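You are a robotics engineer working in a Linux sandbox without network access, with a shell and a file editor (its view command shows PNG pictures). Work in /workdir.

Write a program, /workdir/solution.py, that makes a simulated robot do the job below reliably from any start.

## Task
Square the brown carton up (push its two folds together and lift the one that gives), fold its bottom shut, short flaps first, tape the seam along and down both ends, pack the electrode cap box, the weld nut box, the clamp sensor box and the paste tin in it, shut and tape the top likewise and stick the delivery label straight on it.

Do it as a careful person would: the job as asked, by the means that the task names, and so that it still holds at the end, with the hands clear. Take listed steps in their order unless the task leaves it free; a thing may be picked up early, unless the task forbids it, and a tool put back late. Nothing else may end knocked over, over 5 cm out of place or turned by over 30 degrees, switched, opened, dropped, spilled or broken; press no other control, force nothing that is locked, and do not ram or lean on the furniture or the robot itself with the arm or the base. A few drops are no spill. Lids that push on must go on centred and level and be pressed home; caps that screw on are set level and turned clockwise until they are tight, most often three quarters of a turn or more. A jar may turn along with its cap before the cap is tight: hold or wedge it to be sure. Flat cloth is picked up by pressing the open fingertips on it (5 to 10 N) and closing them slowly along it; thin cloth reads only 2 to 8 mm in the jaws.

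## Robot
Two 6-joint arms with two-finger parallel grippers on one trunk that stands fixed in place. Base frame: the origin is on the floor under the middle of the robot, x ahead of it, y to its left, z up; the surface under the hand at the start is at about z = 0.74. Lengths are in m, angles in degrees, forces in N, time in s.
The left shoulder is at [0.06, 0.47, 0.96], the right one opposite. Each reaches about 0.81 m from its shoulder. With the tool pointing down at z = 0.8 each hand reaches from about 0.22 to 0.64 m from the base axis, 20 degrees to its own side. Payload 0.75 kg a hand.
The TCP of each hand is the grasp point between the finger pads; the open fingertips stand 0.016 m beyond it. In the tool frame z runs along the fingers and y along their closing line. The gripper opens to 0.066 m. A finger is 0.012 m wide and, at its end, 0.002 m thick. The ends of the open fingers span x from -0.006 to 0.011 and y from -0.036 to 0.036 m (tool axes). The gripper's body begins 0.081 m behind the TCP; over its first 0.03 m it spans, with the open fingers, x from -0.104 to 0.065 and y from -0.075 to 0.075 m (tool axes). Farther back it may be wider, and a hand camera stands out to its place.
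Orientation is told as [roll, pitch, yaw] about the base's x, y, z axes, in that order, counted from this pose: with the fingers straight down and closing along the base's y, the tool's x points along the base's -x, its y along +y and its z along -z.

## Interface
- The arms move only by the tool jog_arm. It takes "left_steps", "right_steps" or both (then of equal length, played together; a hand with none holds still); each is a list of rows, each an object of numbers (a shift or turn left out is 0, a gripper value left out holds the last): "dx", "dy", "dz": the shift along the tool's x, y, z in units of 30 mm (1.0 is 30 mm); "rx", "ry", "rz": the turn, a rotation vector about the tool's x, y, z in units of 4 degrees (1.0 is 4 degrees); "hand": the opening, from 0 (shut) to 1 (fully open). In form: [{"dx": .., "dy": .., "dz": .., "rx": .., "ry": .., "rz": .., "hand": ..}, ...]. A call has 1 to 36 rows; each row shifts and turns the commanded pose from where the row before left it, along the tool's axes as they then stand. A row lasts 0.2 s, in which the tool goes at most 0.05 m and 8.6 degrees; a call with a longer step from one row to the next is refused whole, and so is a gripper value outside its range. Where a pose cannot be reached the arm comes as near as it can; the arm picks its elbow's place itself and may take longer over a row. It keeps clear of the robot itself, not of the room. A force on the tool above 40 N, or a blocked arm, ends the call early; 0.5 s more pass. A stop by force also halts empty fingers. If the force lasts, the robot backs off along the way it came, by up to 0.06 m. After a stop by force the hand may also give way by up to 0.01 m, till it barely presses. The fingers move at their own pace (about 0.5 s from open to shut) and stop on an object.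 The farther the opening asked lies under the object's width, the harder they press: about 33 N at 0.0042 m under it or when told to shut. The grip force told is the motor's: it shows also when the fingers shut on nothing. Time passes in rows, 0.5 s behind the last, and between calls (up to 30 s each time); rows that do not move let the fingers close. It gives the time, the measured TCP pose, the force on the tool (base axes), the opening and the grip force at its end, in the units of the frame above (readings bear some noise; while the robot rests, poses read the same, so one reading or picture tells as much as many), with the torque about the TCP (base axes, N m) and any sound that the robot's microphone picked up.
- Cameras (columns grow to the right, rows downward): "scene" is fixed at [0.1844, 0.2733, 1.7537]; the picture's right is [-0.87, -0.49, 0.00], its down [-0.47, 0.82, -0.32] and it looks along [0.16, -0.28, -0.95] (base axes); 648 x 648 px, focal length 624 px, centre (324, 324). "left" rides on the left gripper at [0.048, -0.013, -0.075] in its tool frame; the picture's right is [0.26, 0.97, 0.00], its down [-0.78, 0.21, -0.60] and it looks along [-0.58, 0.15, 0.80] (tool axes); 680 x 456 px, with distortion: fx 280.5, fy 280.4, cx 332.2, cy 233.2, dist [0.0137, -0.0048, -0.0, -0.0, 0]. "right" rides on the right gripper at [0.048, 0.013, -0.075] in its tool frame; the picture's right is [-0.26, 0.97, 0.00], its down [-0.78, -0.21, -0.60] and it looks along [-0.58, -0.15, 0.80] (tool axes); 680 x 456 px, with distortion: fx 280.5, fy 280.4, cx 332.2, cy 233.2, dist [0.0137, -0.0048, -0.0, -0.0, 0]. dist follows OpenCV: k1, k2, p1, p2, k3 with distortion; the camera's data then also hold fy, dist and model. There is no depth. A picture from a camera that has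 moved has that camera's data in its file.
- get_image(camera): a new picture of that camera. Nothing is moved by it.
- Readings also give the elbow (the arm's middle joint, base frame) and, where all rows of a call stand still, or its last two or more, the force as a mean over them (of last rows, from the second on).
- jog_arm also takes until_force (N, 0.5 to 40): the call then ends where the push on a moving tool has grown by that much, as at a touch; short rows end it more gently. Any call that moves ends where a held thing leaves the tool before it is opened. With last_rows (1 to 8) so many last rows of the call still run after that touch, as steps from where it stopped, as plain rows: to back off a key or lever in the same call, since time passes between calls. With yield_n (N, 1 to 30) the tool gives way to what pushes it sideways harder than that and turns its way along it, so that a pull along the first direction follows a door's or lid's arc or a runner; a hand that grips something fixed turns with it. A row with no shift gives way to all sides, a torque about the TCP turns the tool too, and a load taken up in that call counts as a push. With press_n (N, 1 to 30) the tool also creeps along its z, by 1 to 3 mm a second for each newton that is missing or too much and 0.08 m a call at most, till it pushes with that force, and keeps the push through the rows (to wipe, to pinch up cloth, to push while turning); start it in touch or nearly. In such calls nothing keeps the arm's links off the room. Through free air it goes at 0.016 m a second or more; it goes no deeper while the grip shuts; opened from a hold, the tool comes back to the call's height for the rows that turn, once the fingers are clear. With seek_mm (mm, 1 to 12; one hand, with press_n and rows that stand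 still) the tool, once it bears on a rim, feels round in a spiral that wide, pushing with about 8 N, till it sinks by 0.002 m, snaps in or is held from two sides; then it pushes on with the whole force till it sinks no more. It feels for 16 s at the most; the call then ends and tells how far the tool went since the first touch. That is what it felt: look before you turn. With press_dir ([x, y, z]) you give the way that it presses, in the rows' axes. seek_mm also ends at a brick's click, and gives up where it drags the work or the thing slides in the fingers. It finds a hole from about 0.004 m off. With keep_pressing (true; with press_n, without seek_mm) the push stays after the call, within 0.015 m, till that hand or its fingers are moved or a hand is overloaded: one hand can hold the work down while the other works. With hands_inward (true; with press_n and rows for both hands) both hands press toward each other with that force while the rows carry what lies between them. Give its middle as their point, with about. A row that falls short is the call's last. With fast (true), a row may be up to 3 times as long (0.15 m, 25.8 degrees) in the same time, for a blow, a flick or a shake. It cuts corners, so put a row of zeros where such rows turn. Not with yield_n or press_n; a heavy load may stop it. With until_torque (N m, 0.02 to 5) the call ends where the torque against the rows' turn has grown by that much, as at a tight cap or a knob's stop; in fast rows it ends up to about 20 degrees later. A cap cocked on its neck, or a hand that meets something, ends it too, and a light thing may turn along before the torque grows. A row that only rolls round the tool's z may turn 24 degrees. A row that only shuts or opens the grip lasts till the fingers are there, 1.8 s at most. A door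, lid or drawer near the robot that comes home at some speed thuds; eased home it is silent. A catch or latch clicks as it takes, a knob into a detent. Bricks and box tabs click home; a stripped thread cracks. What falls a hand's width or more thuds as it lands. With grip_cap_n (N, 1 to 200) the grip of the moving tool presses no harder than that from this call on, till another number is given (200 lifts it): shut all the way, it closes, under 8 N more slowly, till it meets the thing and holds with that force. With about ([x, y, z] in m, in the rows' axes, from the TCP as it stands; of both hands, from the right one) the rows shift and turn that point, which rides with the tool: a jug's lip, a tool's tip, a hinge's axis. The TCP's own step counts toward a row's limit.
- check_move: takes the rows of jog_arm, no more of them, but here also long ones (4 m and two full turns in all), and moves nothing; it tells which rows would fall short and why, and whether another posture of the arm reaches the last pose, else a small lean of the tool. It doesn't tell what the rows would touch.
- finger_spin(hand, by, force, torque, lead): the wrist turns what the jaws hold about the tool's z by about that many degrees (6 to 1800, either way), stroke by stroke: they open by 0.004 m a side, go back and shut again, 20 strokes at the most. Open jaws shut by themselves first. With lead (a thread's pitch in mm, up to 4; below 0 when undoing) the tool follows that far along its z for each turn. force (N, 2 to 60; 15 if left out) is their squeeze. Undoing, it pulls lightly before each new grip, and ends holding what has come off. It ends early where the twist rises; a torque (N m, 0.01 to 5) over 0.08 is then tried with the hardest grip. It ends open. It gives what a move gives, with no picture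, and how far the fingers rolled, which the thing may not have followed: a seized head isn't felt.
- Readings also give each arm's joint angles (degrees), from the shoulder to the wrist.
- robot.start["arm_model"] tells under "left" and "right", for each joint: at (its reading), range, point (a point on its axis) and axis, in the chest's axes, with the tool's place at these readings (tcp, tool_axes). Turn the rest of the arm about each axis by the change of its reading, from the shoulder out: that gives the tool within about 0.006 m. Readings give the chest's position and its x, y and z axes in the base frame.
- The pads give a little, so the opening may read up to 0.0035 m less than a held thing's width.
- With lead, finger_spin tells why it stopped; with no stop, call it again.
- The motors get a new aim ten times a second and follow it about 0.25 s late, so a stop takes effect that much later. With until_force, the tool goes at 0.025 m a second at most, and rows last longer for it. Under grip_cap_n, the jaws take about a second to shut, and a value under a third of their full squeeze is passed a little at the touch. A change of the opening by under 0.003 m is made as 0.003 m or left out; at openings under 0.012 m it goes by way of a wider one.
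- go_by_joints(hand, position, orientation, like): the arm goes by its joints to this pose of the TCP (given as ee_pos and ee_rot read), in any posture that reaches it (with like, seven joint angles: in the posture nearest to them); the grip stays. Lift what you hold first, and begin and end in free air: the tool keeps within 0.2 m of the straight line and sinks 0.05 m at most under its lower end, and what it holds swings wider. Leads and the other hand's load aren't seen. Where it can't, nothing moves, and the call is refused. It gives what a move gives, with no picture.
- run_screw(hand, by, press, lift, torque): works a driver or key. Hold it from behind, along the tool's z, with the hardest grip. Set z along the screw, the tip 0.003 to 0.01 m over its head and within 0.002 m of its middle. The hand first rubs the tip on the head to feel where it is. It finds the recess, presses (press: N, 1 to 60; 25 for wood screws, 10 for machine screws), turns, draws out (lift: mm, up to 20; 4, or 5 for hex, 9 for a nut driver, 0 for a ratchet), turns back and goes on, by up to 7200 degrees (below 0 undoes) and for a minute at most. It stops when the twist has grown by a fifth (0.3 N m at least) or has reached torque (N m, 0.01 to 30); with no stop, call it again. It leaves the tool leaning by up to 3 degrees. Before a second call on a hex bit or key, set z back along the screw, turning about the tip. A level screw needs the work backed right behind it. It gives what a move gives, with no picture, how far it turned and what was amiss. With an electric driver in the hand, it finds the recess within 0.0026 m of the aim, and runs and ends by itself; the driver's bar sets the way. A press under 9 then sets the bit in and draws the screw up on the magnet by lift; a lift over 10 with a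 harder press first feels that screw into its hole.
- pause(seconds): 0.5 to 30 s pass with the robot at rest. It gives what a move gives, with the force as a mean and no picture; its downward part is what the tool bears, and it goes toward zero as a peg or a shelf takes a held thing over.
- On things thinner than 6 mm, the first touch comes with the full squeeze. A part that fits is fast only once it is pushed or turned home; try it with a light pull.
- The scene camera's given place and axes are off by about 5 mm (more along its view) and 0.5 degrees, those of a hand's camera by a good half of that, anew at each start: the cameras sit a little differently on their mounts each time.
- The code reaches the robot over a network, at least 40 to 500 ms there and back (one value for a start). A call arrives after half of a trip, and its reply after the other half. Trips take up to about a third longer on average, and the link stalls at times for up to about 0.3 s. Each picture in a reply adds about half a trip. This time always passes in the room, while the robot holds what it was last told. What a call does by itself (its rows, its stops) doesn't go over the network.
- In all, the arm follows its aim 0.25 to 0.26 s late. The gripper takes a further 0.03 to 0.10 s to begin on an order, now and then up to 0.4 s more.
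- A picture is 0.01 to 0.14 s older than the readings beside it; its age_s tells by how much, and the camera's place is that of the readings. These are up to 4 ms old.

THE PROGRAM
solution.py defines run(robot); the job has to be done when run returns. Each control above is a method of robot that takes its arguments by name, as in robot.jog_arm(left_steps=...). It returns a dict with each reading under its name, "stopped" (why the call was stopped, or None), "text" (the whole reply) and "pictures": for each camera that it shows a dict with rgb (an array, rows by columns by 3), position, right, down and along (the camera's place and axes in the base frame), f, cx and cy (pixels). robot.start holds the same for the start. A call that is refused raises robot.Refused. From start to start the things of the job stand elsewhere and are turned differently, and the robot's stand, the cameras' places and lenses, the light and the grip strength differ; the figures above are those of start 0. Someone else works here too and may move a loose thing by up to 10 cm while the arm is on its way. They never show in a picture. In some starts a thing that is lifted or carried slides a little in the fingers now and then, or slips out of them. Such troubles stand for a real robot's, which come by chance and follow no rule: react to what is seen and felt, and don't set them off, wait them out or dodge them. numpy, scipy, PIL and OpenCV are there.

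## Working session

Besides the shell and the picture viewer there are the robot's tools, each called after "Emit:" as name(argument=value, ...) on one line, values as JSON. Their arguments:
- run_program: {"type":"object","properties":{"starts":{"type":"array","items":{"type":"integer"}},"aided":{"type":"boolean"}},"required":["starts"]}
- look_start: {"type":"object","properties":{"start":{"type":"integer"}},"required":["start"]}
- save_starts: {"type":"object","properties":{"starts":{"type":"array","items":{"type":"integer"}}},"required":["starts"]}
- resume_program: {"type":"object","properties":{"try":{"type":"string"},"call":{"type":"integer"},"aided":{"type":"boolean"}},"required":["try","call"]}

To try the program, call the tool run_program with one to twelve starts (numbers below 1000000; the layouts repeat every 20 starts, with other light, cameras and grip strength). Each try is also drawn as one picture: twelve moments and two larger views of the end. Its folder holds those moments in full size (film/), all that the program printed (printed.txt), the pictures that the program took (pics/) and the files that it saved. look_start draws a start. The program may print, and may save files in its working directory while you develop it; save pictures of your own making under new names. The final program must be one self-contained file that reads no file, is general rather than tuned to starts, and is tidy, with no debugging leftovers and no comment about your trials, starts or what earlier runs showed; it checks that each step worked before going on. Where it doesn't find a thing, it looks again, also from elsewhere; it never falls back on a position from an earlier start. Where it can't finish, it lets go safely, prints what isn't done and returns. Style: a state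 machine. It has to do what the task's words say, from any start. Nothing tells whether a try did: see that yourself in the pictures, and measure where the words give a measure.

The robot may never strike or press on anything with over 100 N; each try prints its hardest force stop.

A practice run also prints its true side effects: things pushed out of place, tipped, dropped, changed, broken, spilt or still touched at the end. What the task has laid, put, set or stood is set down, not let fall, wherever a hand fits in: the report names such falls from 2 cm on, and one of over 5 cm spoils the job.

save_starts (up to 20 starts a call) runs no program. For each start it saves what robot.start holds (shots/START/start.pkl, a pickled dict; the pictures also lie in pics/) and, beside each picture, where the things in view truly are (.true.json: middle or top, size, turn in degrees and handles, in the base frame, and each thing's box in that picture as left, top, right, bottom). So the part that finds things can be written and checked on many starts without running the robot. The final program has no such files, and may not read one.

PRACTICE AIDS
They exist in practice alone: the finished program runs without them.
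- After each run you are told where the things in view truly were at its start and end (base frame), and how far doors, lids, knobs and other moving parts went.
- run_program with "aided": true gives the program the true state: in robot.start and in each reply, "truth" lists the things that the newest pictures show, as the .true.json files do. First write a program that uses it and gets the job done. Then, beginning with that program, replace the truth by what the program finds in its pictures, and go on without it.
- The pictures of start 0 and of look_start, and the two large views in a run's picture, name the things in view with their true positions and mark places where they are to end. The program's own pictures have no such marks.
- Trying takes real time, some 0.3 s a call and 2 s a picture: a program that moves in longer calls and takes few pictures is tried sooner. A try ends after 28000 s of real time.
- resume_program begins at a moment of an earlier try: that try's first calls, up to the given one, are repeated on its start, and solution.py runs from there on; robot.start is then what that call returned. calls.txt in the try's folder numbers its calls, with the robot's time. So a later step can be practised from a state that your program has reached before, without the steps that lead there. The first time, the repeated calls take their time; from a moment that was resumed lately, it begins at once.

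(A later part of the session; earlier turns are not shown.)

```bash
cd /workdir; wc -l src/*.py; cat src/50_ways.py
```

```text
   136 src/10_math.py
   160 src/15_solids.py
    72 src/16_things.py
   453 src/20_arms.py
   146 src/30_views.py
   224 src/40_fit.py
   232 src/50_ways.py
   202 src/60_bench.py
   160 src/65_hands.py
   740 src/70_job.py
  2525 total


# ---------------------------------------------------------------- the hands' ways

SKIMMING, LAST_STRETCH = 0.0015, 0.015


def leaning(side, tilt, spin=0.0):
    """Tool axes that point `tilt` degrees from straight down toward the other arm, closing along x till spun."""
    s = SIDES[side]
    return axes_zx((0, s * sind(tilt), -cosd(tilt)), vec(0, -s * cosd(tilt), -sind(tilt))) @ turn(spin * Z)


def opening_way(side, carton, goal, slant, along, lean=40, rise=0.006):
    """Come down to the table beside a fold of the lying carton; squeeze the folds; lift the right one; swing it up.

    A flat carton gives only to a push right at its creases, so the fingertips bear there, the right one `rise` over
    the table, and it is opened half way. Else the right finger bears with its flank, and the underside is dragged to `goal`.
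    """
    tip = vec(0.0025 + 0.0085 * np.sign(slant), 0, 0.016)
    start, underside = carton.spread, carton.underside() @ Pose(0.003 * Y)

    def key(angle, force, gap=0.0, height=None, down=0, pace=0.008):
        frame = underside if carton.is_flat() else underside.toward(goal, np.interp(angle, (max(start, 37), max(start + 1, 75)), (0, 1)))
        upper = vec(along, -LENGTH / 2 - WIDTH * cosd(angle), CARD + WIDTH * sind(angle))
        lower = vec(along, LENGTH / 2, CARD)
        if side == "left":
            point, force = vec(along, LENGTH / 2 + 0.005 + 0.3 * gap, SKIMMING + np.interp(angle, (30, 40), (0, 0.003))), min(force, 14)
            R = from_euler((np.interp(angle, (60, 90), (-lean, -42)), 0, np.interp(angle, (45, 80), (slant, 0))))
        elif carton.is_flat():
            point, R, down = upper - (0, 0.002 + gap, CARD + WIDTH * sind(start) - rise), from_euler((35, 0, -slant)), 0
        else:
            point, R, down = upper - (0, 0.004 + gap, 0.01), from_euler((10 - 0.15 * angle, -slant, 0)), 0
        point[2] = point[2] if height is None else height
        return Key(frame @ tool_at(point, R, tip), 0, frame.R @ (SIDES[side] * force * unit(lower - upper) - down * Z), pace)

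    over = 0.07 + WIDTH * sind(start) * (side == "right")
    lowest = SKIMMING if side == "left" or carton.is_flat() else None
    arrive = [key(start, 0, 0.02, over), key(start, 0, 0.017, lowest and 0.012, pace=0.012), key(start, 0, 0.017, lowest, pace=0.003)]
    squeeze = [key(start, 0, 0.017, lowest and 0.009), key(start, 0, 0.012, down=3, pace=0.004), key(start, 0, down=3, pace=0.004),
               key(start, 10, down=3)] + [key(start, 16, down=3)] * 2 * carton.is_flat()
    forces = {6: 16, 9: 18, 12: 16, 16: 13, 22: 11, 30: 8, 37: 6, 45: 5, 55: 4, 65: 4, 75: 3, 83: 3, 90: 3}
    lift = [key(angle, force, down=3, pace=0.003 if angle < 15 else 0.006) for angle, force in forces.items() if start < angle <= 30]
    swing = [key(angle, force) for angle, force in forces.items() if max(start, 30) < angle <= (45 if carton.is_flat() else 90)]
    leave = [key(30, 4), key(20, 0), key(20, 0, 0.03, 0.01 if side == "left" else None), key(20, 0, 0.03, over + 0.02)]
    return [arrive, squeeze, lift, swing] + [leave] * carton.is_flat()


def sliding_keys(squeeze, shift):
    """Take the flat carton between the fingertips as for a squeeze, slide it along the table and leave it."""
    moved = [Key(key.pose + shift, 0, key.push, 0.005) for key in squeeze[3::-1]]
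    return squeeze[:4] + moved + [Key(moved[-1].pose + 0.06 * Z)]


def creasing_way(underside, slant, along, farthest=135):
    """The right hand bears on the lying carton's upper right fold; it rocks that past square, so that it stays square."""
    def key(angle, press, off=0.0):
        radial = vec(0, -cosd(angle), sind(angle))
        fold = vec(along, -LENGTH / 2 - 0.002 - off, 0.0055 + off) + WIDTH * radial
        return Key(underside @ tool_at(fold, from_euler((-30, -slant, 0)), vec(0.0025, 0.005, 0.0013)), 0, -press * underside.R @ radial, 0.008)

    return [[key(93, 0), key(96, 5)], [key(angle, 5) for angle in np.linspace(105, farthest, 4)],
            [key(angle, 0) for angle in np.linspace(farthest, 88, 5)] + [key(88, 0, 0.03)]]


def carrying_way(side, start, end, contact, roll, spin):
    """Pinch the carton between its end walls, lift it, roll it about its length and set it down.

    `start` and `end` are the level poses of its middle, `contact` is where the hands bear, counted from
    there. The left hand is a pivot; the right one turns the carton with its two open fingers.
    """
    s = SIDES[side]

    def key(middle, rolled=0.0, force=14.0, gap=0.002, pace=0.012):
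        point = turn(rolled * Y) @ contact - s * (LENGTH / 2 + CARD / 2 + gap) * Y
        if side == "left" or not roll:
            R, opening = leaning(side, 50, spin), 0
        else:
            R, opening = turn((spin + rolled) * Y) @ leaning(side, 90 - 12 * cosd(spin + rolled)), 0.055
        return Key(middle @ tool_at(point, R), opening, s * force * middle.R[:, 1], pace)

    height = 0.95 if roll else start.p[2] + 0.025
    lifted, above = (Pose((*pose.p[:2], height), pose.R) for pose in (start, end))
    turning = lifted.toward(above, 0.5) if not roll else Pose((max(end.p[0], 0.36), *above.p[1:]), start.toward(end, 0.5).R)
    keys = [key(start, force=0, gap=0.025), key(start, force=0, pace=0.006), key(start), key(start), key(lifted)]
    keys += [key(turning, rolled) for rolled in np.linspace(0, roll, 1 + abs(roll) // 30)]
    return [keys + [key(above, roll), key(end + 0.012 * Z, roll), key(end + -0.001 * Z, roll, pace=0.005),
                    key(end, roll, 0), key(end, roll, 0, 0.025, 0.006)]]


def short_flap_way(side, carton, bearing):
    """Fold a short flap in with one finger, rolling the hand so that the other brings the front flap over it; draw out."""
    s = SIDES[side]
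    wall = carton.flap(1, side, 0) @ Pose(R=turn(s * 90 * Z))

    def key(angle, spin=0, opening=FULL_OPENING, gap=0.004, inward=0, down=0, out=0.0, pace=0.015):
        radius = np.interp(angle, (0, 90), (0.05, 0.035))
        tip = vec(-0.034, s * (radius * sind(angle) - gap * cosd(angle) - out), radius * cosd(angle) + gap * sind(angle) + 0.4 * out)
        pose = Pose(wall(tip), carton.pose.R @ turn(bearing * Z) @ leaning(side, 62, s * spin)) @ Pose((0, s * (opening / 2 + 0.001), -0.016))
        return Key(pose, opening, wall.R @ vec(0, s * inward, -down), pace)

    outside, inside = key(90, 90, gap=0.008, out=0.09, pace=0.01), key(90, 90, gap=0.008, pace=0.01)
    keys = [outside, inside]
    if not carton.short_flaps_in():
        keys = [key(0, gap=0.03), key(0, gap=0.008, pace=0.01)]
        keys += [key(angle, inward=np.interp(angle, (0, 42, 98), (0, 4, 0)), down=6 * angle / 98) for angle in range(7, 99, 7)]
        keys += [key(98, spin, gap=0.002, down=6) for spin in (30, 60)]
    keys += [key(98, 90, opening, gap=0.002, down=6) for opening in (FULL_OPENING, 0.022, 0.022)]
    return [keys, [key(98, 90, gap=0.002, down=4), inside, outside]]


def back_flap_way(carton, slant):
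    """The right hand comes round the back flap's edge; swings it most of the way down; slips off it."""
    def key(angle, opening, out=0.0, down=0):
        flap = carton.flap(1, "back", angle)
        ahead = cosd(slant) * flap.R[:, 1] - sind(slant) * flap.R[:, 2]
        return Key(Pose(flap(0, -0.115, 0.066) - out * ahead, axes_zy(ahead, flap.R[:, 0])), opening, -down * Z, 0.012)

    start = min(carton.flaps[2], 70)
    return [[key(start, 0.04, 0.05), key(start, 0.04)], [key(angle, 0, down=4) for angle in np.linspace(start, 75, 7)[1:]],
            [key(75, 0.012), key(75, 0.012), key(75, 0.012, 0.05)]]


def holding_way(carton, tilt):
    """The left hand presses both long flaps shut, with a finger on each."""
    return [[Key(tool_at(carton.pose(0, 0.085, HALF_HEIGHT + height), carton.pose.R @ leaning("left", tilt)), FULL_OPENING, -down * Z, 0.004)
             for height, down in ((0.035, 0), (0.002, 18))]]


def front_flap_way(carton, tilt):
    """One finger of the left hand swings the front flap down while the other comes over the back flap; both press them shut."""
    R = carton.pose.R @ leaning("left", tilt)

    def key(angle, gap=0.004, down=0):
        tip = carton.flap(1, "front", angle)(gap, -0.085, np.interp(angle, (35, 75), (0.068, 0.056)))
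        return Key(tool_at(tip, R, vec(0, -FULL_OPENING / 2 - 0.001, 0.016)), FULL_OPENING, -down * Z, 0.01)

    return [[key(30, 0.025)] + [key(angle, down=down) for angle, down in zip(np.linspace(30, 75, 7), np.linspace(1, 8, 7))],
            holding_way(carton, tilt)[0][1:]]


def steadying_way(carton, across, bearing, tilt):
    """The left hand bears on the end of a long flap, clear of the seam; with its flank, since a fingertip would dig in."""
    R = carton.pose.R @ turn(bearing * Z) @ leaning("left", tilt, -90)
    return [[Key(tool_at(carton.pose(across, 0.098, HALF_HEIGHT + height), R), 0, -down * Z, pace)
             for height, down, pace in ((0.03, 0, 0.01), (0.005, 0, 0.008), (0.005, 15, 0.008))]]


def gun_over(carton, y, z, lean, tip=0):
    """The tape gun's pose with its roller at this place in the carton's middle plane."""
    return carton.pose @ Pose((0, y, z), axes_zx(-X, vec(0, -sind(lean), -cosd(lean))) @ turn(tip * Y)) @ Pose(-ROLLER)


def taping_way(carton, grip, near, far, tip):
    """The tape gun's way: up the right end; along the seam to its middle; on till it touches the left end; down that; away.

    `grip` is the tool's pose in the gun's axes, `near` and `far` are the gun's leans at the two ends. Over the first
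    edge it is tipped sideways by `tip`, to keep the wrist bent. On the ends, the roller's drag would pry the gun from
    the fingers or dig it in, so there it only brushes along, and is pressed on after each short stretch.
    """
    def key(y, z, lean, push=(0, 0), pace=0.008, tip=0):
        return Key(gun_over(carton, y, z, lean, tip) @ grip, None, carton.pose.R @ vec(0, *push), pace)

    end, top = HALF_LENGTH + ROLLER_RADIUS, HALF_HEIGHT + ROLLER_RADIUS
    stations = HALF_HEIGHT - np.linspace(0.007, 0.047, 6)
    low = stations[-1]
    rising = [key(-end - 0.03, HALF_HEIGHT - 0.035, near)]
    for z in HALF_HEIGHT - vec(0.037, 0.028, 0.019, 0.01, 0.002):
        rising += [key(-end - 0.002, z, near, pace=0.005), key(-end, z, near, (9, -2)), key(-end, z, near, (9, -2)), key(-end - 0.002, z, near)]
    along = [key(-end, top, near, (5, 3), 0.005), key(-end + 0.004, top + 0.01, near + 10, (4, 3), 0.004, tip),
             key(-HALF_LENGTH + 0.01, top + 0.01, -15, (3, 0), 0.004, tip), key(-HALF_LENGTH + 0.014, top, -5, (2, -9), 0.004),
             key(0, top, -5, (1, -9))]
    corner = [(HALF_LENGTH + 0.02 * cosd(angle), HALF_HEIGHT + 0.02 * sind(angle)) for angle in (75, 45, 15)]
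    onward = [key(HALF_LENGTH - 0.008, top, -5, (1, -9))]
    onward += [key(y, z, lean, pace=0.004) for (y, z), lean in zip(corner, np.linspace(-5, far, 5)[1:4])]
    onward += [key(end + 0.01, stations[0], far, pace=0.005)] + [key(end, stations[0], far, (-7, -5), 0.004)] * 2
    down = []
    for above, below in zip(stations, stations[1:]):
        down += [key(end + 0.003, z, far, pace=0.004) for z in (above, below)] + [key(end, below, far, (-7, -5), 0.003)] * 3
    away = [key(end + 0.005, low, far), key(end + 0.035, low + 0.01, 45), key(end + 0.06, low + 0.05, 25),
            key(end + 0.06, top + 0.1, 0, pace=0.012)]
    return [rising, along, onward, down, away]


def lowering_way(pose, opening, height=0.08):
    """Come straight down to a pose."""
    return [[Key(pose + rise * Z, opening, pace=pace) for rise, pace in ((height, 0.015), (0.04, 0.012), (LAST_STRETCH, 0.005), (0, 0.005))]]


def packing_way(carton, item, grip, spin, lean):
    """Lower an item into its corner of the carton. The hand leans toward the middle, and keeps there till it is between the flaps."""
    across, along = item.slot
    R = turn(-across * 19 * Y) @ turn(along * lean * X) @ turn(spin * Z)
    rest = vec(across * 0.039, along * 0.052, 2 * CARD - HALF_HEIGHT + (np.abs(R[2]) @ item.size) / 2)
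    stops = (((0.5, 0.5), 0.21, 0.015), ((0.75, 0.85), 0.1, 0.012), ((0.72, 0.95), 0.037, 0.008), ((1, 1), LAST_STRETCH, 0.004), ((1, 1), 0, 0.004))
    return [[Key(carton.pose @ Pose(rest * (*outward, 1) + rise * Z, R) @ grip, None, pace=pace) for outward, rise, pace in stops]]


def label_grip(skew, flip):
    """The tool's pose in the label's axes as it pinches the label's near end by its faces."""
    return tool_at(LABEL_PINCH, turn(skew * Z) @ axes_zy(X, flip * Z))


def tipped(label, pitch, shift=0 * Z):
    """The label's pose as its pinched end is shifted, and tipped so that its far end points down."""
    return label @ Pose(LABEL_PINCH + shift, turn(pitch * Y)) @ Pose(-LABEL_PINCH)


def peeling_way(label, grip, pitch):
    """Come round the label's overhanging end; peel it off the feeder."""
    pinch = tipped(label, pitch) @ grip
    return [[Key(pinch + -back * pinch.R[:, 2], 0.03, pace=pace) for back, pace in ((0.06, 0.015), (0.02, 0.01), (0, 0.004))],
            [Key(tipped(label, pitch, vec(ahead, 0, up)) @ grip, 0, pace=pace) for ahead, up, pace in ((0.017, 0.06, 0.004), (0.01, 0.11, 0.008))]]


def laying_way(place, grip, pitch):
    """Set the label's far end down and lower the rest round it; draw the fingers out from under it."""
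    free = LABEL_SIZE[0] / 2 - LABEL_PINCH[0]

    def key(slope, up=0.0, back=0.0, opening=0.0, pace=0.004):
        return Key(tipped(place, pitch, vec(free * (1 - cosd(slope)) - back, 0, free * sind(slope) + up)) @ grip, opening, pace=pace)

    return [[key(pitch, 0.04)], [key(pitch, 0.01, pace=0.008)] + [key(slope) for slope in np.linspace(pitch, 4, 4)],
            [key(4, 0.005, opening=0.012), key(4, 0.005, 0.035, 0.012, 0.003), key(4, 0.04, 0.08, 0.012, 0.01)]]


def dabbing_way(place, stations, opening, tilt, spin):
    """The right hand presses the label down at each station along it, and stays on the last."""
    R = place.R @ turn(90 * Z) @ leaning("right", tilt, spin)
    keys = [Key(tool_at(place(along, 0, height), R), opening, -down * Z, 0.006)
            for along in stations for height, down in ((0.008, 0), (0, 2), (0, 8), (0.002, 0), (0.008, 0))]
    return [[Key(keys[0].pose + 0.04 * Z, opening)] + keys[:-2], [Key(keys[-1].pose + 0.04 * Z, opening, pace=0.01)]]
```

```bash
cd /workdir; cat src/70_job.py
```

```text
# ---------------------------------------------------------------- the job

SURVEY = np.array([[56, 26, 78, -25, 60, 126], [44, 22, 81, -11, 56, -91], [73, 31, 92, -69, 67, -109], [66, -30, 118, -33, 70, -22],
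                   [-36, 7, 134, 63, 90, -38], [-23, 12, 101, 63, 96, 27], [-27, -15, 150, 82, 60, 138]], float)
UNSEEN = [span((0.1, 0.8), (-0.8, 0.8), (TABLE, 0.83)), span((0.5, 0.85), (-0.7, 0.7), (TABLE, 0.88)),
          span((0.58, 0.85), (-0.7, 0.7), (TABLE, 1.03)), BACK_WALL]
WORK_SPOTS = {False: [vec(x, y, yaw) for x in (0.375, 0.355) for yaw in (13, 16) for y in (-0.195, -0.175, -0.16, -0.21)],
              True: [vec(x, y, yaw) for x in (0.39, 0.375, 0.36) for yaw in (19, 22, 16) for y in (-0.195, -0.18, -0.165, -0.21)]}
FOLDING_DRIFT = {False: vec(-0.015, -0.005, 0), True: vec(-0.01, -0.002, -4)}
BACK_FLAP_SLANTS = (20, 10, 30)
RETRIES = 5
TAKE_UP = {"square": "clear", "fold_long": "fold_short", "fetch_gun": "check_tape", "seat_gun": "check_tape", "tape": "check_tape",
           "return_gun": "check_tape", "lay_label": "press_label"}
GUN_ASIDE = gun_resting((0.34, -0.66, 0))
ASIDE = sorted(((x, y) for x in np.arange(0.24, 0.5, 0.04) for y in np.arange(0.08, 0.5, 0.04)), key=lambda place: norm(place - vec(0.26, 0.1)))
BETWEEN_HANDS = sorted(((x, y) for x in np.arange(0.22, 0.37, 0.015) for y in np.arange(0, 0.1, 0.015)), key=lambda place: norm(place - vec(0.25, 0.04)))
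UPRIGHT = [(0, 0)]
SLANTED = [(0, 0), (20, 0), (-20, 0), (40, 0), (-40, 0), (0, 15), (0, -15), (25, 15), (-25, 15), (25, -15), (-25, -15), (55, 0), (-55, 0)]


def held_gun(grip, droops=()):
    """The tape gun as a load, with the room that it takes if its head sinks in the fingers by these angles."""
    parts = [part.moved(grip @ Pose(R=turn(-droop * Y)) @ grip.inverse()) for droop in (0, *droops) for part in GUN_PARTS]
    return Load("tape gun", grip, 0.02, parts, GUN_MASS, GUN_CENTRE, ROLLER)


def held_item(item, grip):
    return Load(item, grip, item.size[1], [item.solid(Pose())], 0.1)


def held_label(grip):
    return Load("label", grip, 0, [span((LABEL_PINCH[0], LABEL_SIZE[0] / 2), (-0.038, 0.038), (-0.01, 0))])


class Job(Hands):
    """The state machine: each state looks, acts, and names the state that checks its work and goes on."""

    def __init__(self, robot):
        super().__init__(robot)
        self.to_do = ["square the carton up", "shut and tape the bottom", *(f"pack the {item}" for item in self.bench.items),
                      "shut and tape the top", "stick the label on straight"]
        self.failures, self.failed_state, self.shifted = Counter(), None, Counter()
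        self.holding = self.pressing = self.gun_home = None
        self.spots, self.fallen, self.rise = {}, [], 0.0065

    # ------------------------------------------------------------ getting ready

    def survey(self):
        """Look over the bench with both hands, calibrate arms and cameras, and find all things."""
        arms, bench, views = self.arms, self.bench, []
        arms.travel("left", PARK, UNSEEN)
        aside = vec(5, -3, 0, 0, -4, 25) * (0, 1, -1)[self.failures["survey"] % 3]
        for side in ("right", "left"):
            for q in SURVEY + aside:
                arms.travel(side, q, UNSEEN, margin=0.04)
                views.insert(0, bench.picture(side))
            arms.travel(side, PARK, UNSEEN)
        views.insert(0, bench.picture("scene"))
        spots = bench.calibrate(views)
        found = {"table": bench.find_table(views), "leaflet": bench.find_leaflet(spots), "carton": bench.find_flat_carton(views),
                 "tape gun": bench.find_gun(views), "label": bench.find_label(views),
                 **{item.name: bench.find_item(item, views) for item in bench.items}}
        for name in found:
            if not found[name]:
                raise Failed(f"the {name} is not to be seen")
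        return "clear"

    def clear(self):
        """Move aside any item that lies where the carton or the hands have to go."""
        bench = self.bench
        for sealed in {False, True} - set(self.spots):
            self.spots[sealed] = self.choose_spot(sealed)
        needed = [span((-0.125, 0.3), (-0.16, 0.175), (0, 0.3)).moved(level((x, y, TABLE), yaw)) for x, y, yaw in self.spots.values()]
        if bench.carton.lying:
            ajar = bench.carton.opened(bench.carton.underside(), max(bench.carton.spread, 15))
            ways = self.opening_ways("items", "gun", carton=ajar) + self.opening_ways("items", "gun")
            squared = bench.carton.opened(ways[0].choice[0], 90)
            swept = bench.carton.solids() + [solid for way in ways for q in way.path or () for solid in self.arms[way.side].solids(q, 0)]
            slide = Pose(bench.carton.way_out())
            needed += swept + [solid.moved(slide) for solid in swept if slide.p.any()]
            needed += bench.carton.opened(ways[0].choice[0], 135).solids()
            with_gun = self.opening_ways("items"), self.opening_ways("items", carton=ajar), self.standing_ways(squared, "items")
            if not self.gun_home and min(right.merit for _, right in with_gun) < 0.4:
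                self.take_gun()
                self.put_gun(GUN_ASIDE + min(0, bench.carton.place[1] + 0.24) * Y)
        needed = Crowd(needed)
        for item in sorted(self.loose_items(), key=lambda item: -item.pose.p[1]):
            if needed.distance(item.solid().skin(0.015)) < 0.01 and self.shifted[item] < 3:
                self.shifted[item] += 1
                places = [place for place in ASIDE if needed.distance(drum((*place, TABLE + 0.02), 0.055, 0.04)) > 0.014]
                self.move_item(item, left=self.free_places(item, places), right=self.free_places(item, BETWEEN_HANDS))
                return "clear"
        return "square" if bench.carton.lying else "fold_short"

    def choose_spot(self, sealed):
        """The place for the carton, on its top or on its bottom, at which both hands and what they hold reach all of it best."""
        fixed = self.bench.things("carton", "items", "gun")

        def merits(spot):
            standing, shut = Carton(spot, sealed=sealed), Carton(spot + FOLDING_DRIFT[sealed], sealed=sealed, flaps=[90] * 4)
            yield Crowd(fixed).distance(np.vstack(standing.pieces())) / 0.04
            taping = self.taping(shut, GUN_GRIP, fixed)
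            yield taping.merit
            yield self.steadying(shut, fixed, (taping.path or [])[-25:]).merit
            yield least_merit(self.short_flap_ways(standing, fixed))
            yield self.choose("right", lambda slant: back_flap_way(standing, slant), BACK_FLAP_SLANTS, fixed).merit
            if sealed:
                yield least_merit(self.turning_ways(Carton(self.spots[False], flaps=[90] * 4), standing, "items", "gun"))
                yield least_merit(self.label_ways(shut, "items"))

        best = (-np.inf, WORK_SPOTS[sealed][0])
        for spot in WORK_SPOTS[sealed]:
            worst = 1
            for merit in merits(spot):
                worst = min(worst, merit)
                if worst <= best[0]:
                    break
            best = max(best, (worst, spot), key=lambda option: option[0])
            if best[0] > 0.4:
                break
        return best[1]

    def loose_items(self):
        return [item for item in self.bench.items if item.pose]

    # ------------------------------------------------------------ the carton

    def look_at_carton(self):
        self.look_round("carton", self.bench.find_carton, self.bench.carton.middle.p, "left", "right")
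        return self.bench.carton

    def approach_carton(self, plan):
        bench = self.bench
        find = bench.find_flat_carton if bench.carton.spread == FLAT else bench.find_carton
        return self.approach("carton", find, lambda: bench.carton.middle, plan)

    def opening_ways(self, *without, carton=None):
        carton, things = carton or self.bench.carton, self.bench.things("carton", *without)
        x, y, yaw = place_of(carton.underside())
        goals = [level((np.clip(x, 0.34, far), np.clip(y - 0.03, -0.24, aside), TABLE), np.clip(yaw, -5, 12))
                 for aside in (-0.19, -0.21, -0.17) for far in (0.38, 0.35)]

        def right_way(choice):
            return opening_way("right", carton, *choice, rise=self.rise) + ([] if carton.is_flat() else creasing_way(*choice))

        def ways(goal):
            places = (-0.01, -0.03, 0.015)
            left = [(goal, slant, along, lean) for lean in (40, 33) for slant in (0, 15, 30, -15) for along in places]
            right = [(goal, slant, along) for slant in (0, 15, 30, 40) for along in places]
            return [self.choose("left", lambda choice: opening_way("left", carton, *choice), left, things, good=0.6),
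                    self.choose("right", right_way, right, things)]

        return first_good(map(ways, goals[:1] if carton.is_flat() else goals), least_merit, 0.6)

    def feel_table(self, way):
        """Lower a hand from just over the table till it is held up; gives its way, shifted to the height felt."""
        arm = self.arms[way.side]
        start = arm.goal
        if not self.arms.sink(way.side, 0.012, 0.002):
            raise Failed(f"the {way.side} hand does not meet the table")
        return way.moved(Pose(((arm.pose.p - start.p)[2] + SKIMMING) * Z))

    def square(self):
        """Open the carton into a tube and crease it so that it stays square. A flat one is first only eased open."""
        arms, bench = self.arms, self.bench

        def slack():
            return norm(arms.left.pose(FINGERTIP) - arms.right.pose(FINGERTIP)) - norm(arms.left.goal(FINGERTIP) - arms.right.goal(FINGERTIP))

        left, right = self.approach_carton(self.opening_ways)
        flat, first_opening = bench.carton, len(left.stages) > 4
        self.follow(left, right)
        left, right = self.feel_table(left), self.feel_table(right) if first_opening else right
        if first_opening and flat.way_out().any():
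            bench.expect(flat.changed(place=flat.place + flat.way_out()), flat)
            arms.follow(**{way.side: sliding_keys(way.stages[0], flat.way_out()) for way in (left, right)})
            return "clear"
        back_down = {way.side: way.stages[0][::-1] for way in (left, right)}
        goal = flat.underside() if first_opening else left.choice[0]
        bench.expect(flat.opened(goal, 15 if first_opening else 90), flat, flat.opened(goal, 40))
        self.follow(left, right)
        squeezed = slack()
        self.follow(left, right)
        print('   slack %.1f'%(1000*(slack()-squeezed)))
        if slack() < squeezed - 0.008:
            self.rise -= 0.0011
        if slack() > squeezed + 0.007:
            self.rise += 0.0008
            arms.follow(**back_down)
            bench.expect(flat.opened(flat.underside(), FLAT), flat.opened(flat.underside(), 15))
            raise Failed("the fold does not give")
        self.follow(left, right)
        if first_opening:
            arms.wait(8)
            self.follow(left, right)
            self.look_at_carton()
            if bench.carton.is_flat():
                raise Failed("the carton has fallen flat again")
            return "square"
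        bench.expect(bench.carton, bench.carton.opened(bench.carton.underside(), 62), flat)
        self.follow(right)
        self.shift("left", vec(0, 0.03, 0.004))
        self.shift("left", vec(-0.02, 0.08, 0.1))
        self.follow(right)
        arms.wait(20)
        self.follow(right)
        return "stand"

    def carrying_ways(self, start, end, roll, contacts, *without):
        """Both hands' ways to carry the carton, rolling it by so much, till it stands as `end` does."""
        def ways(contact):
            spins = {"left": (70, 40, 0, 110, 180), "right": (-90, -80, -70, 90) if roll == 90 else (roll, 0)}
            return [self.choose(side, lambda spin: carrying_way(side, start.middle, end.middle, vec(*contact), roll, spin),
                                spins[side], self.bench.things("carton", *without)) for side in SIDES]

        return first_good(map(ways, contacts), least_merit, 0.6)

    def standing_ways(self, carton, *without):
        return self.carrying_ways(carton, Carton(self.spots[False]), 90, [(-0.02, 0, 0.025), (-0.02, 0, 0.04), (0, 0, 0.025)], *without)

    def carry(self, plan, end):
        both = self.approach_carton(plan)
        self.bench.expect(end, self.bench.carton)
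        self.follow(*both)

    def stand(self):
        """Stand the squared carton on its top flaps, so that its bottom is up."""
        carton = self.look_at_carton()
        if not carton.lying:
            return "fold_short"
        if abs(carton.spread - 90) > 9:
            return self.note_failure("square", "the carton has sprung back")
        self.tick("square the carton up")
        self.carry(lambda: self.standing_ways(self.bench.carton), Carton(self.spots[False], spread=carton.spread))
        return "fold_short"

    def turning_ways(self, start, end, *without):
        return self.carrying_ways(start, end, -180, [(0, 0, -0.015), (0, 0, -0.03), (0, 0, 0)], *without)

    def keep_at_spot(self):
        """Carry the standing carton back to its spot if it has strayed from there."""
        carton = self.bench.carton
        end = carton.changed(place=self.spots[carton.sealed])
        x, y, yaw = carton.place - end.place

        def plan():
            return self.carrying_ways(self.bench.carton, end, 0, [(0, 0, 0.025), (0, 0, 0.01)])

        if (np.hypot(x, y) > 0.03 or not -6 < yaw < 9) and least_merit(plan()) > 0.1:
            self.carry(plan, end)
            self.look_at_carton()

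    def short_flap_ways(self, carton, things):
        return [self.choose(side, lambda bearing: short_flap_way(side, carton, SIDES[side] * bearing), (0, 5, 10, 15), things) for side in SIDES]

    def fold_short(self):
        """Fold both short flaps in and the front flap over them; the left hand stays there."""
        bench = self.bench
        if self.look_at_carton().lying:
            return "stand"
        self.keep_at_spot()
        self.holding, right = self.approach_carton(lambda: self.short_flap_ways(bench.carton, bench.things("carton")))
        bench.expect(bench.carton.changed(flaps=(73, 89, bench.carton.flaps[2], 92)), bench.carton)
        self.follow(self.holding, right)
        self.follow(right)
        self.look_round("carton", bench.find_carton, bench.carton.middle.p, "right")
        if not bench.carton.short_flaps_in() or bench.carton.flaps[0] < 45:
            raise Failed("the short flaps have sprung up")
        return "fold_long"

    def fold_long(self):
        """Fold both long flaps down; the left hand stays on them."""
        arms, bench = self.arms, self.bench

        def approach(side, way, choices):
            return self.approach_carton(lambda: [self.choose(side, lambda choice: way(bench.carton, choice), choices, bench.things("carton"))])[0]

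        back = approach("right", back_flap_way, BACK_FLAP_SLANTS)
< truncated lines 281-421 >
...  self.pressing = None
        self.shift("left", vec(0, 0.01, 0.03))
        self.enter(steady)
        self.follow(steady)
        along = carton.pose.R[:, 1]
        way = way.moved(Pose(self.roll(way) @ along * along))
        self.roll(way)
        self.roll(way)
        self.shift("left", 0.04 * Z)
        return "return_gun"

    def return_gun(self):
        """Lay the gun aside while it is still needed, and back in its place after that."""
        self.put_gun(self.gun_home if self.bench.carton.sealed else GUN_ASIDE)
        return "check_tape"

    def check_tape(self):
        bench = self.bench
        carton = self.look_at_carton()
        if carton.flaps.min() < 80:
            return self.note_failure("fold_short", "the flaps have opened")
        for side, s in SIDES.items():
            self.watch(carton.pose(0, -s * HALF_LENGTH, 0.02), {side: carton.pose.R @ vec(0, -s * 0.2, 0.16)})
        bare = bench.untaped(bench.pictures("left", "right"))
        if bare:
            return self.note_failure("hold_shut", "there is no tape on the " + bare[0])
        self.tick("shut and tape the top" if carton.sealed else "shut and tape the bottom")
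        return "peel_label" if carton.sealed else "turn_over"

    def turn_over(self):
        """Turn the carton onto its taped bottom."""
        if (self.look_at_carton() if self.bench.doubts else self.bench.carton).sealed:
            return "pack"
        end = Carton(self.spots[True], spread=180 - self.bench.carton.spread, sealed=True)
        self.carry(lambda: self.turning_ways(self.bench.carton, end), end)
        return "pack"

    # ------------------------------------------------------------ the items

    def approach_item(self, item, plan):
        return self.approach(item.name, lambda views: self.bench.find_item(item, views), lambda: item.pose, plan)[0]

    def handling(self, side, item, tilts, onward):
        """The ways to take an item and to put it down, which `onward(side, load)` gives, for the grip that suits both."""
        things = self.bench.things(item)

        def ways(grip):
            taking = self.choose(side, lambda grip: lowering_way(item.pose @ grip, FULL_OPENING), [grip], things)
            return [taking, onward(side, held_item(item, grip)) if taking.merit > 0 else taking]

        grips = sorted(item.grips(tilts), key=lambda grip: sum(grip.gap(tried)[1] < 35 for tried in item.failed_grips))
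        return first_good(map(ways, grips), least_merit, 0.5)

    def take(self, item, plan):
        """Grip an item and lift it; gives the hand and its load."""
        way = self.approach_item(item, lambda: plan()[:1])
        arm = self.arms[way.side]
        item.failed_grips.append(way.choice)
        self.follow(way)
        self.arms.grip(way.side, 0)
        if abs(arm.width - item.size[1]) > 0.008:
            raise Failed(f"the {way.side} hand has missed the {item.name}")
        arm.load = held_item(item, way.choice)
        item.pose = None
        self.shift(way.side, 0.08 * Z)
        item.failed_grips.pop()
        return way.side, arm.load

    def put(self, way):
        """Set the item in the hand down at the end of the way, and leave it."""
        arm = self.arms[way.side]
        item, opening = arm.load.thing, min(arm.load.width + 0.012, FULL_OPENING)
        back = [Key(key.pose, opening, pace=0.012) for key in way.stages[0][-2::-1]]
        self.enter(way)
        self.arms.follow(**{way.side: way.stages[0][:-1]})
        self.arms.sink(way.side, LAST_STRETCH + 0.003, 0.003)
        self.arms.grip(way.side, opening)
        item.pose, arm.load = item.resting(place_of(arm.goal @ arm.load.grip.inverse())), NOTHING
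        self.arms.follow(**{way.side: back})

    def free_places(self, item, places, suits=lambda pose: True):
        """The item's poses at the first of the places that are free and suit."""
        crowd = Crowd(self.bench.things(item) + FURNITURE[1:])
        poses = (item.resting((*place, yaw)) for place in places for yaw in range(0, 180, 30))
        free = (pose for pose in poses for skin in [item.solid(pose).skin(0.02)] if self.bench.inset(skin) > 0.005 and crowd.distance(skin) > 0.025)
        return list(islice(filter(suits, free), 24))

    def setting(self, side, load, poses):
        flips = [pose @ level(0 * Z, flip) for pose in poses for flip in (0, 180)]
        return self.choose(side, lambda pose: lowering_way(pose @ load.grip, None), flips, self.bench.things(load.thing), holding=load)

    def move_item(self, item, **poses):
        """Move an item, with the left hand if it can, to one of the poses given for that hand."""
        def setting(side, load):
            return self.setting(side, load, poses[side])

        self.put(setting(*self.take(item, lambda: first_good((self.handling(side, item, SLANTED, setting) for side in SIDES), least_merit, 0.4))))

    def put_aside(self, side):
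        """Set the item in a hand down on a free part of the table."""
        load = self.arms[side].load
        self.put(self.setting(side, load, self.free_places(load.thing, ASIDE if side == "left" else BETWEEN_HANDS)))

    def packing(self, side, load):
        carton, item = self.bench.carton, load.thing
        choices = [(spin, lean) for lean in (5, 10, 0) for spin in np.arange(90, 450, 30 if item.round else 180)]
        return self.choose(side, lambda choice: packing_way(carton, item, load.grip, *choice), choices,
                           self.bench.things(item, "carton"), carton.changed(flaps=[-5] * 4).solids(), 0.5, load)

    def pack(self):
        """Put the next item into the carton; the left hand first brings it into the right one's reach if need be."""
        bench = self.bench
        for item in self.loose_items():
            if bench.carton.holds(item.pose.p) and not self.look_for(item):
                raise Failed(f"the {item} is not in the carton")
        if not self.loose_items():
            return "fold_short"
        if not self.look_at_carton().sealed:
            return self.note_failure("turn_over", "the carton is not on its bottom")
        self.keep_at_spot()
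        item = min(self.loose_items(), key=lambda item: norm(item.pose.p - shoulder("right")))

        def plan():
            return self.handling("right", item, UPRIGHT, self.packing)

        def suits(pose):
            return self.choose("right", lambda grip: lowering_way(pose @ grip, FULL_OPENING), item.grips(UPRIGHT), bench.things(item)).merit > 0.5

        if plan()[0].merit < 0.4:
            poses = self.free_places(item, BETWEEN_HANDS, suits)
            self.move_item(item, left=poses, right=poses)
        self.park("left")
        self.put(self.packing(*self.take(item, plan)))
        return "pack"

    def look_for(self, item):
        """Find an item that has left the hand; tells whether it lies in the carton, and ticks it off if so."""
        bench = self.bench
        if not bench.find_item(item, bench.pictures("right")):
            self.watch(item.pose.p, {"right": 0.33 * Z})
            if not bench.find_item(item, bench.pictures("right")):
                self.look_round(item.name, lambda views: bench.find_item(item, views), item.pose.p, "left", "right")
        if bench.carton.holds(item.pose.p):
            item.pose = None
            self.tick(f"pack the {item}")
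        return item.pose is None

    # ------------------------------------------------------------ the label

    def laying(self, carton, grip, *without):
        return self.choose("left", lambda pitch: laying_way(carton.label_place(), grip, pitch), (30, 35, 40),
                           self.bench.things("carton", "label", *without), carton.solids(), holding=held_label(grip))

    def label_ways(self, carton, *without):
        """The left hand's ways to peel the label off and to lay it on, for the pinch that suits both."""
        bench = self.bench
        things = bench.things("carton", "label", *without) + carton.solids()

        def ways(grip):
            peeling = self.choose("left", lambda pitch: peeling_way(bench.label, grip, pitch), (28, 35), things, good=0.1)
            return [peeling, self.laying(carton, grip, *without) if peeling.merit > 0 else peeling]

        grips = [label_grip(skew, flip) for skew in (0, -15, 15, -30, 30, -45) for flip in (1, -1)]
        return first_good(map(ways, grips), least_merit, 0.5)

    def peel_label(self):
        """Peel the label off its feeder with the left hand."""
        arms, bench = self.arms, self.bench
        way, = self.approach("label", bench.find_label, lambda: bench.label, lambda: self.label_ways(bench.carton)[:1])
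        self.follow(way)
        arms.grip("left", 0)
        grip = tipped(bench.label, way.choice).inverse() @ arms.left.goal
        arms.left.load = held_label(grip)
        self.follow(way)
        return "lay_label"

    def dabbing(self, label, stations, opening):
        return self.choose("right", lambda choice: dabbing_way(label, stations, opening, *choice),
                           [(tilt, spin) for tilt in (0, 10, 20, 30) for spin in (0, 180)],
                           self.bench.things("carton") + self.arms.left.solids()[:4])

    def lay_label(self):
        """See how the label sits in the hand, lay it on the carton, and hold it down while the left hand lets go."""
        arms, bench = self.arms, self.bench
        self.enter(self.laying(bench.carton, arms.left.load.grip))
        self.watch(bench.carton.label_place().p, {"right": vec(0, -0.12, 0.2)})
        views = bench.pictures("right")
        grip = bench.find_label_grip(views, arms.left.load.grip)
        arms.left.load = held_label(grip) if grip else NOTHING
        if not grip:
            return self.note_failure("peel_label", "the label is not in the hand")
        if not bench.find_carton(views):
            self.look_round("carton", bench.find_carton, bench.carton.middle.p, "right")
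        laying = self.laying(bench.carton, grip)
        self.enter(laying)
        self.follow(laying)
        self.follow(laying)
        arms.left.load, bench.label = NOTHING, None
        holding = self.dabbing(bench.carton.label_place(), (0.045, 0.02, -0.005), 0.04)
        arms.travel("right", holding.path[0], bench.things(), 0.04)
        for way in (holding, laying, holding):
            self.follow(way)
        return "press_label"

    def find_stuck_label(self):
        """The label's pose on the carton."""
        bench = self.bench
        for offset in (vec(0, -0.12, 0.2), vec(-0.1, -0.05, 0.25), vec(0.03, -0.2, 0.25)):
            self.watch(bench.carton.label_place().p, {"right": offset})
            views = bench.pictures("right")
            label = bench.find_carton(views) and bench.find_stuck_label(views, bench.carton.label_place())
            if label:
                return label
        raise Failed("the label is not to be seen on the carton")

    def press_label(self):
        """Press the label on all over, and see that it is straight."""
        bench = self.bench
        self.park("left")
        label = self.find_stuck_label()
        for opening in (0, 0.056):
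            way = self.dabbing(label, np.linspace(0.049, -0.049, 8), opening)
            self.enter(way)
            self.follow(way)
            self.follow(way)
        slant = wrap(place_of(self.find_stuck_label())[2] - place_of(bench.carton.label_place())[2], 180)
        print('   label slant', slant)
        if abs(slant) < 6:
            self.tick("stick the label on straight")
        return "tidy"

    def tidy(self):
        """See that the tape gun lies where it was."""
        bench = self.bench
        for _ in range(3 if self.gun_home else 0):
            self.look_round("tape gun", bench.find_gun, bench.gun(0.05, 0, 0), "right")
            distance, angle = bench.gun.gap(self.gun_home)
            if distance < 0.025 and angle < 15:
                return "withdraw"
            self.take_gun()
            self.put_gun(self.gun_home)
        return "withdraw"

    def withdraw(self):
        for side in SIDES:
            self.with_room(lambda: self.park(side))

    # ------------------------------------------------------------ running

    def tick(self, step):
        if step in self.to_do:
            self.to_do.remove(step)
            self.failures.clear()

    def note_failure(self, state, reason):
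        print(f"{state}: {reason}")
        self.failures[state] += 1
        self.failed_state = self.failed_state if state == "recover" else state
        return "recover" if self.failures[state] <= RETRIES else "give_up"

    def free_hands(self):
        """Find out what the hands still hold, and take them out of what they touch; a hand that holds the flaps shut stays."""
        arms = self.arms
        for side in SIDES:
            arm = arms[side]
            if arm.load is not NOTHING:
                with suppress(Failed):
                    arms.grip(side, 0)
                arms.wait(1.5)
            if arm.has_lost_load():
                self.bench.dropped(arm.load.thing, arm.pose @ arm.load.grip.inverse())
                self.fallen += [arm.load.thing] * isinstance(arm.load.thing, Item)
                arm.load = NOTHING
        for side in ("left", "right"):
            arm = arms[side]
            if arm.load is NOTHING and arm.opening in (0, None) and arm.width < 0.06:
                arms.grip(side, arm.width + 0.01)
        if self.pressing:
            arms.follow(left=[self.pressing])
        self.back_off("right")
        if not self.pressing:
            self.back_off("left")

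    def recover(self):
        """After a failure, get the hands free and name the state that takes the job up again."""
        self.free_hands()
        for side in SIDES:
            if isinstance(self.arms[side].load.thing, Item):
                self.put_aside(side)
        while self.fallen:
            self.look_for(self.fallen.pop())
        if self.arms.left.load.thing == "label":
            return "lay_label"
        if self.arms.right.load is not NOTHING:
            self.put_gun(GUN_ASIDE)
        return "fetch_gun" if self.pressing else TAKE_UP.get(self.failed_state, self.failed_state)

    def give_up(self):
        """Let go of all, put the tape gun back and take the hands away, as far as that can be done."""
        self.pressing = None
        for state in ("recover", "tidy", "free_hands", "withdraw"):
            try:
                self.step(state)
            except Failed as failure:
                print(f"{state}: {failure}")

    def step(self, state):
        return getattr(self, state)()

    def run(self, state="survey"):
        while state:
            try:
                state = self.step(state)
            except Failed as failure:
                state = self.note_failure(state, failure)
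        print("not done: " + ", ".join(self.to_do) if self.to_do else "done")


def run(robot):
    Job(robot).run()
```

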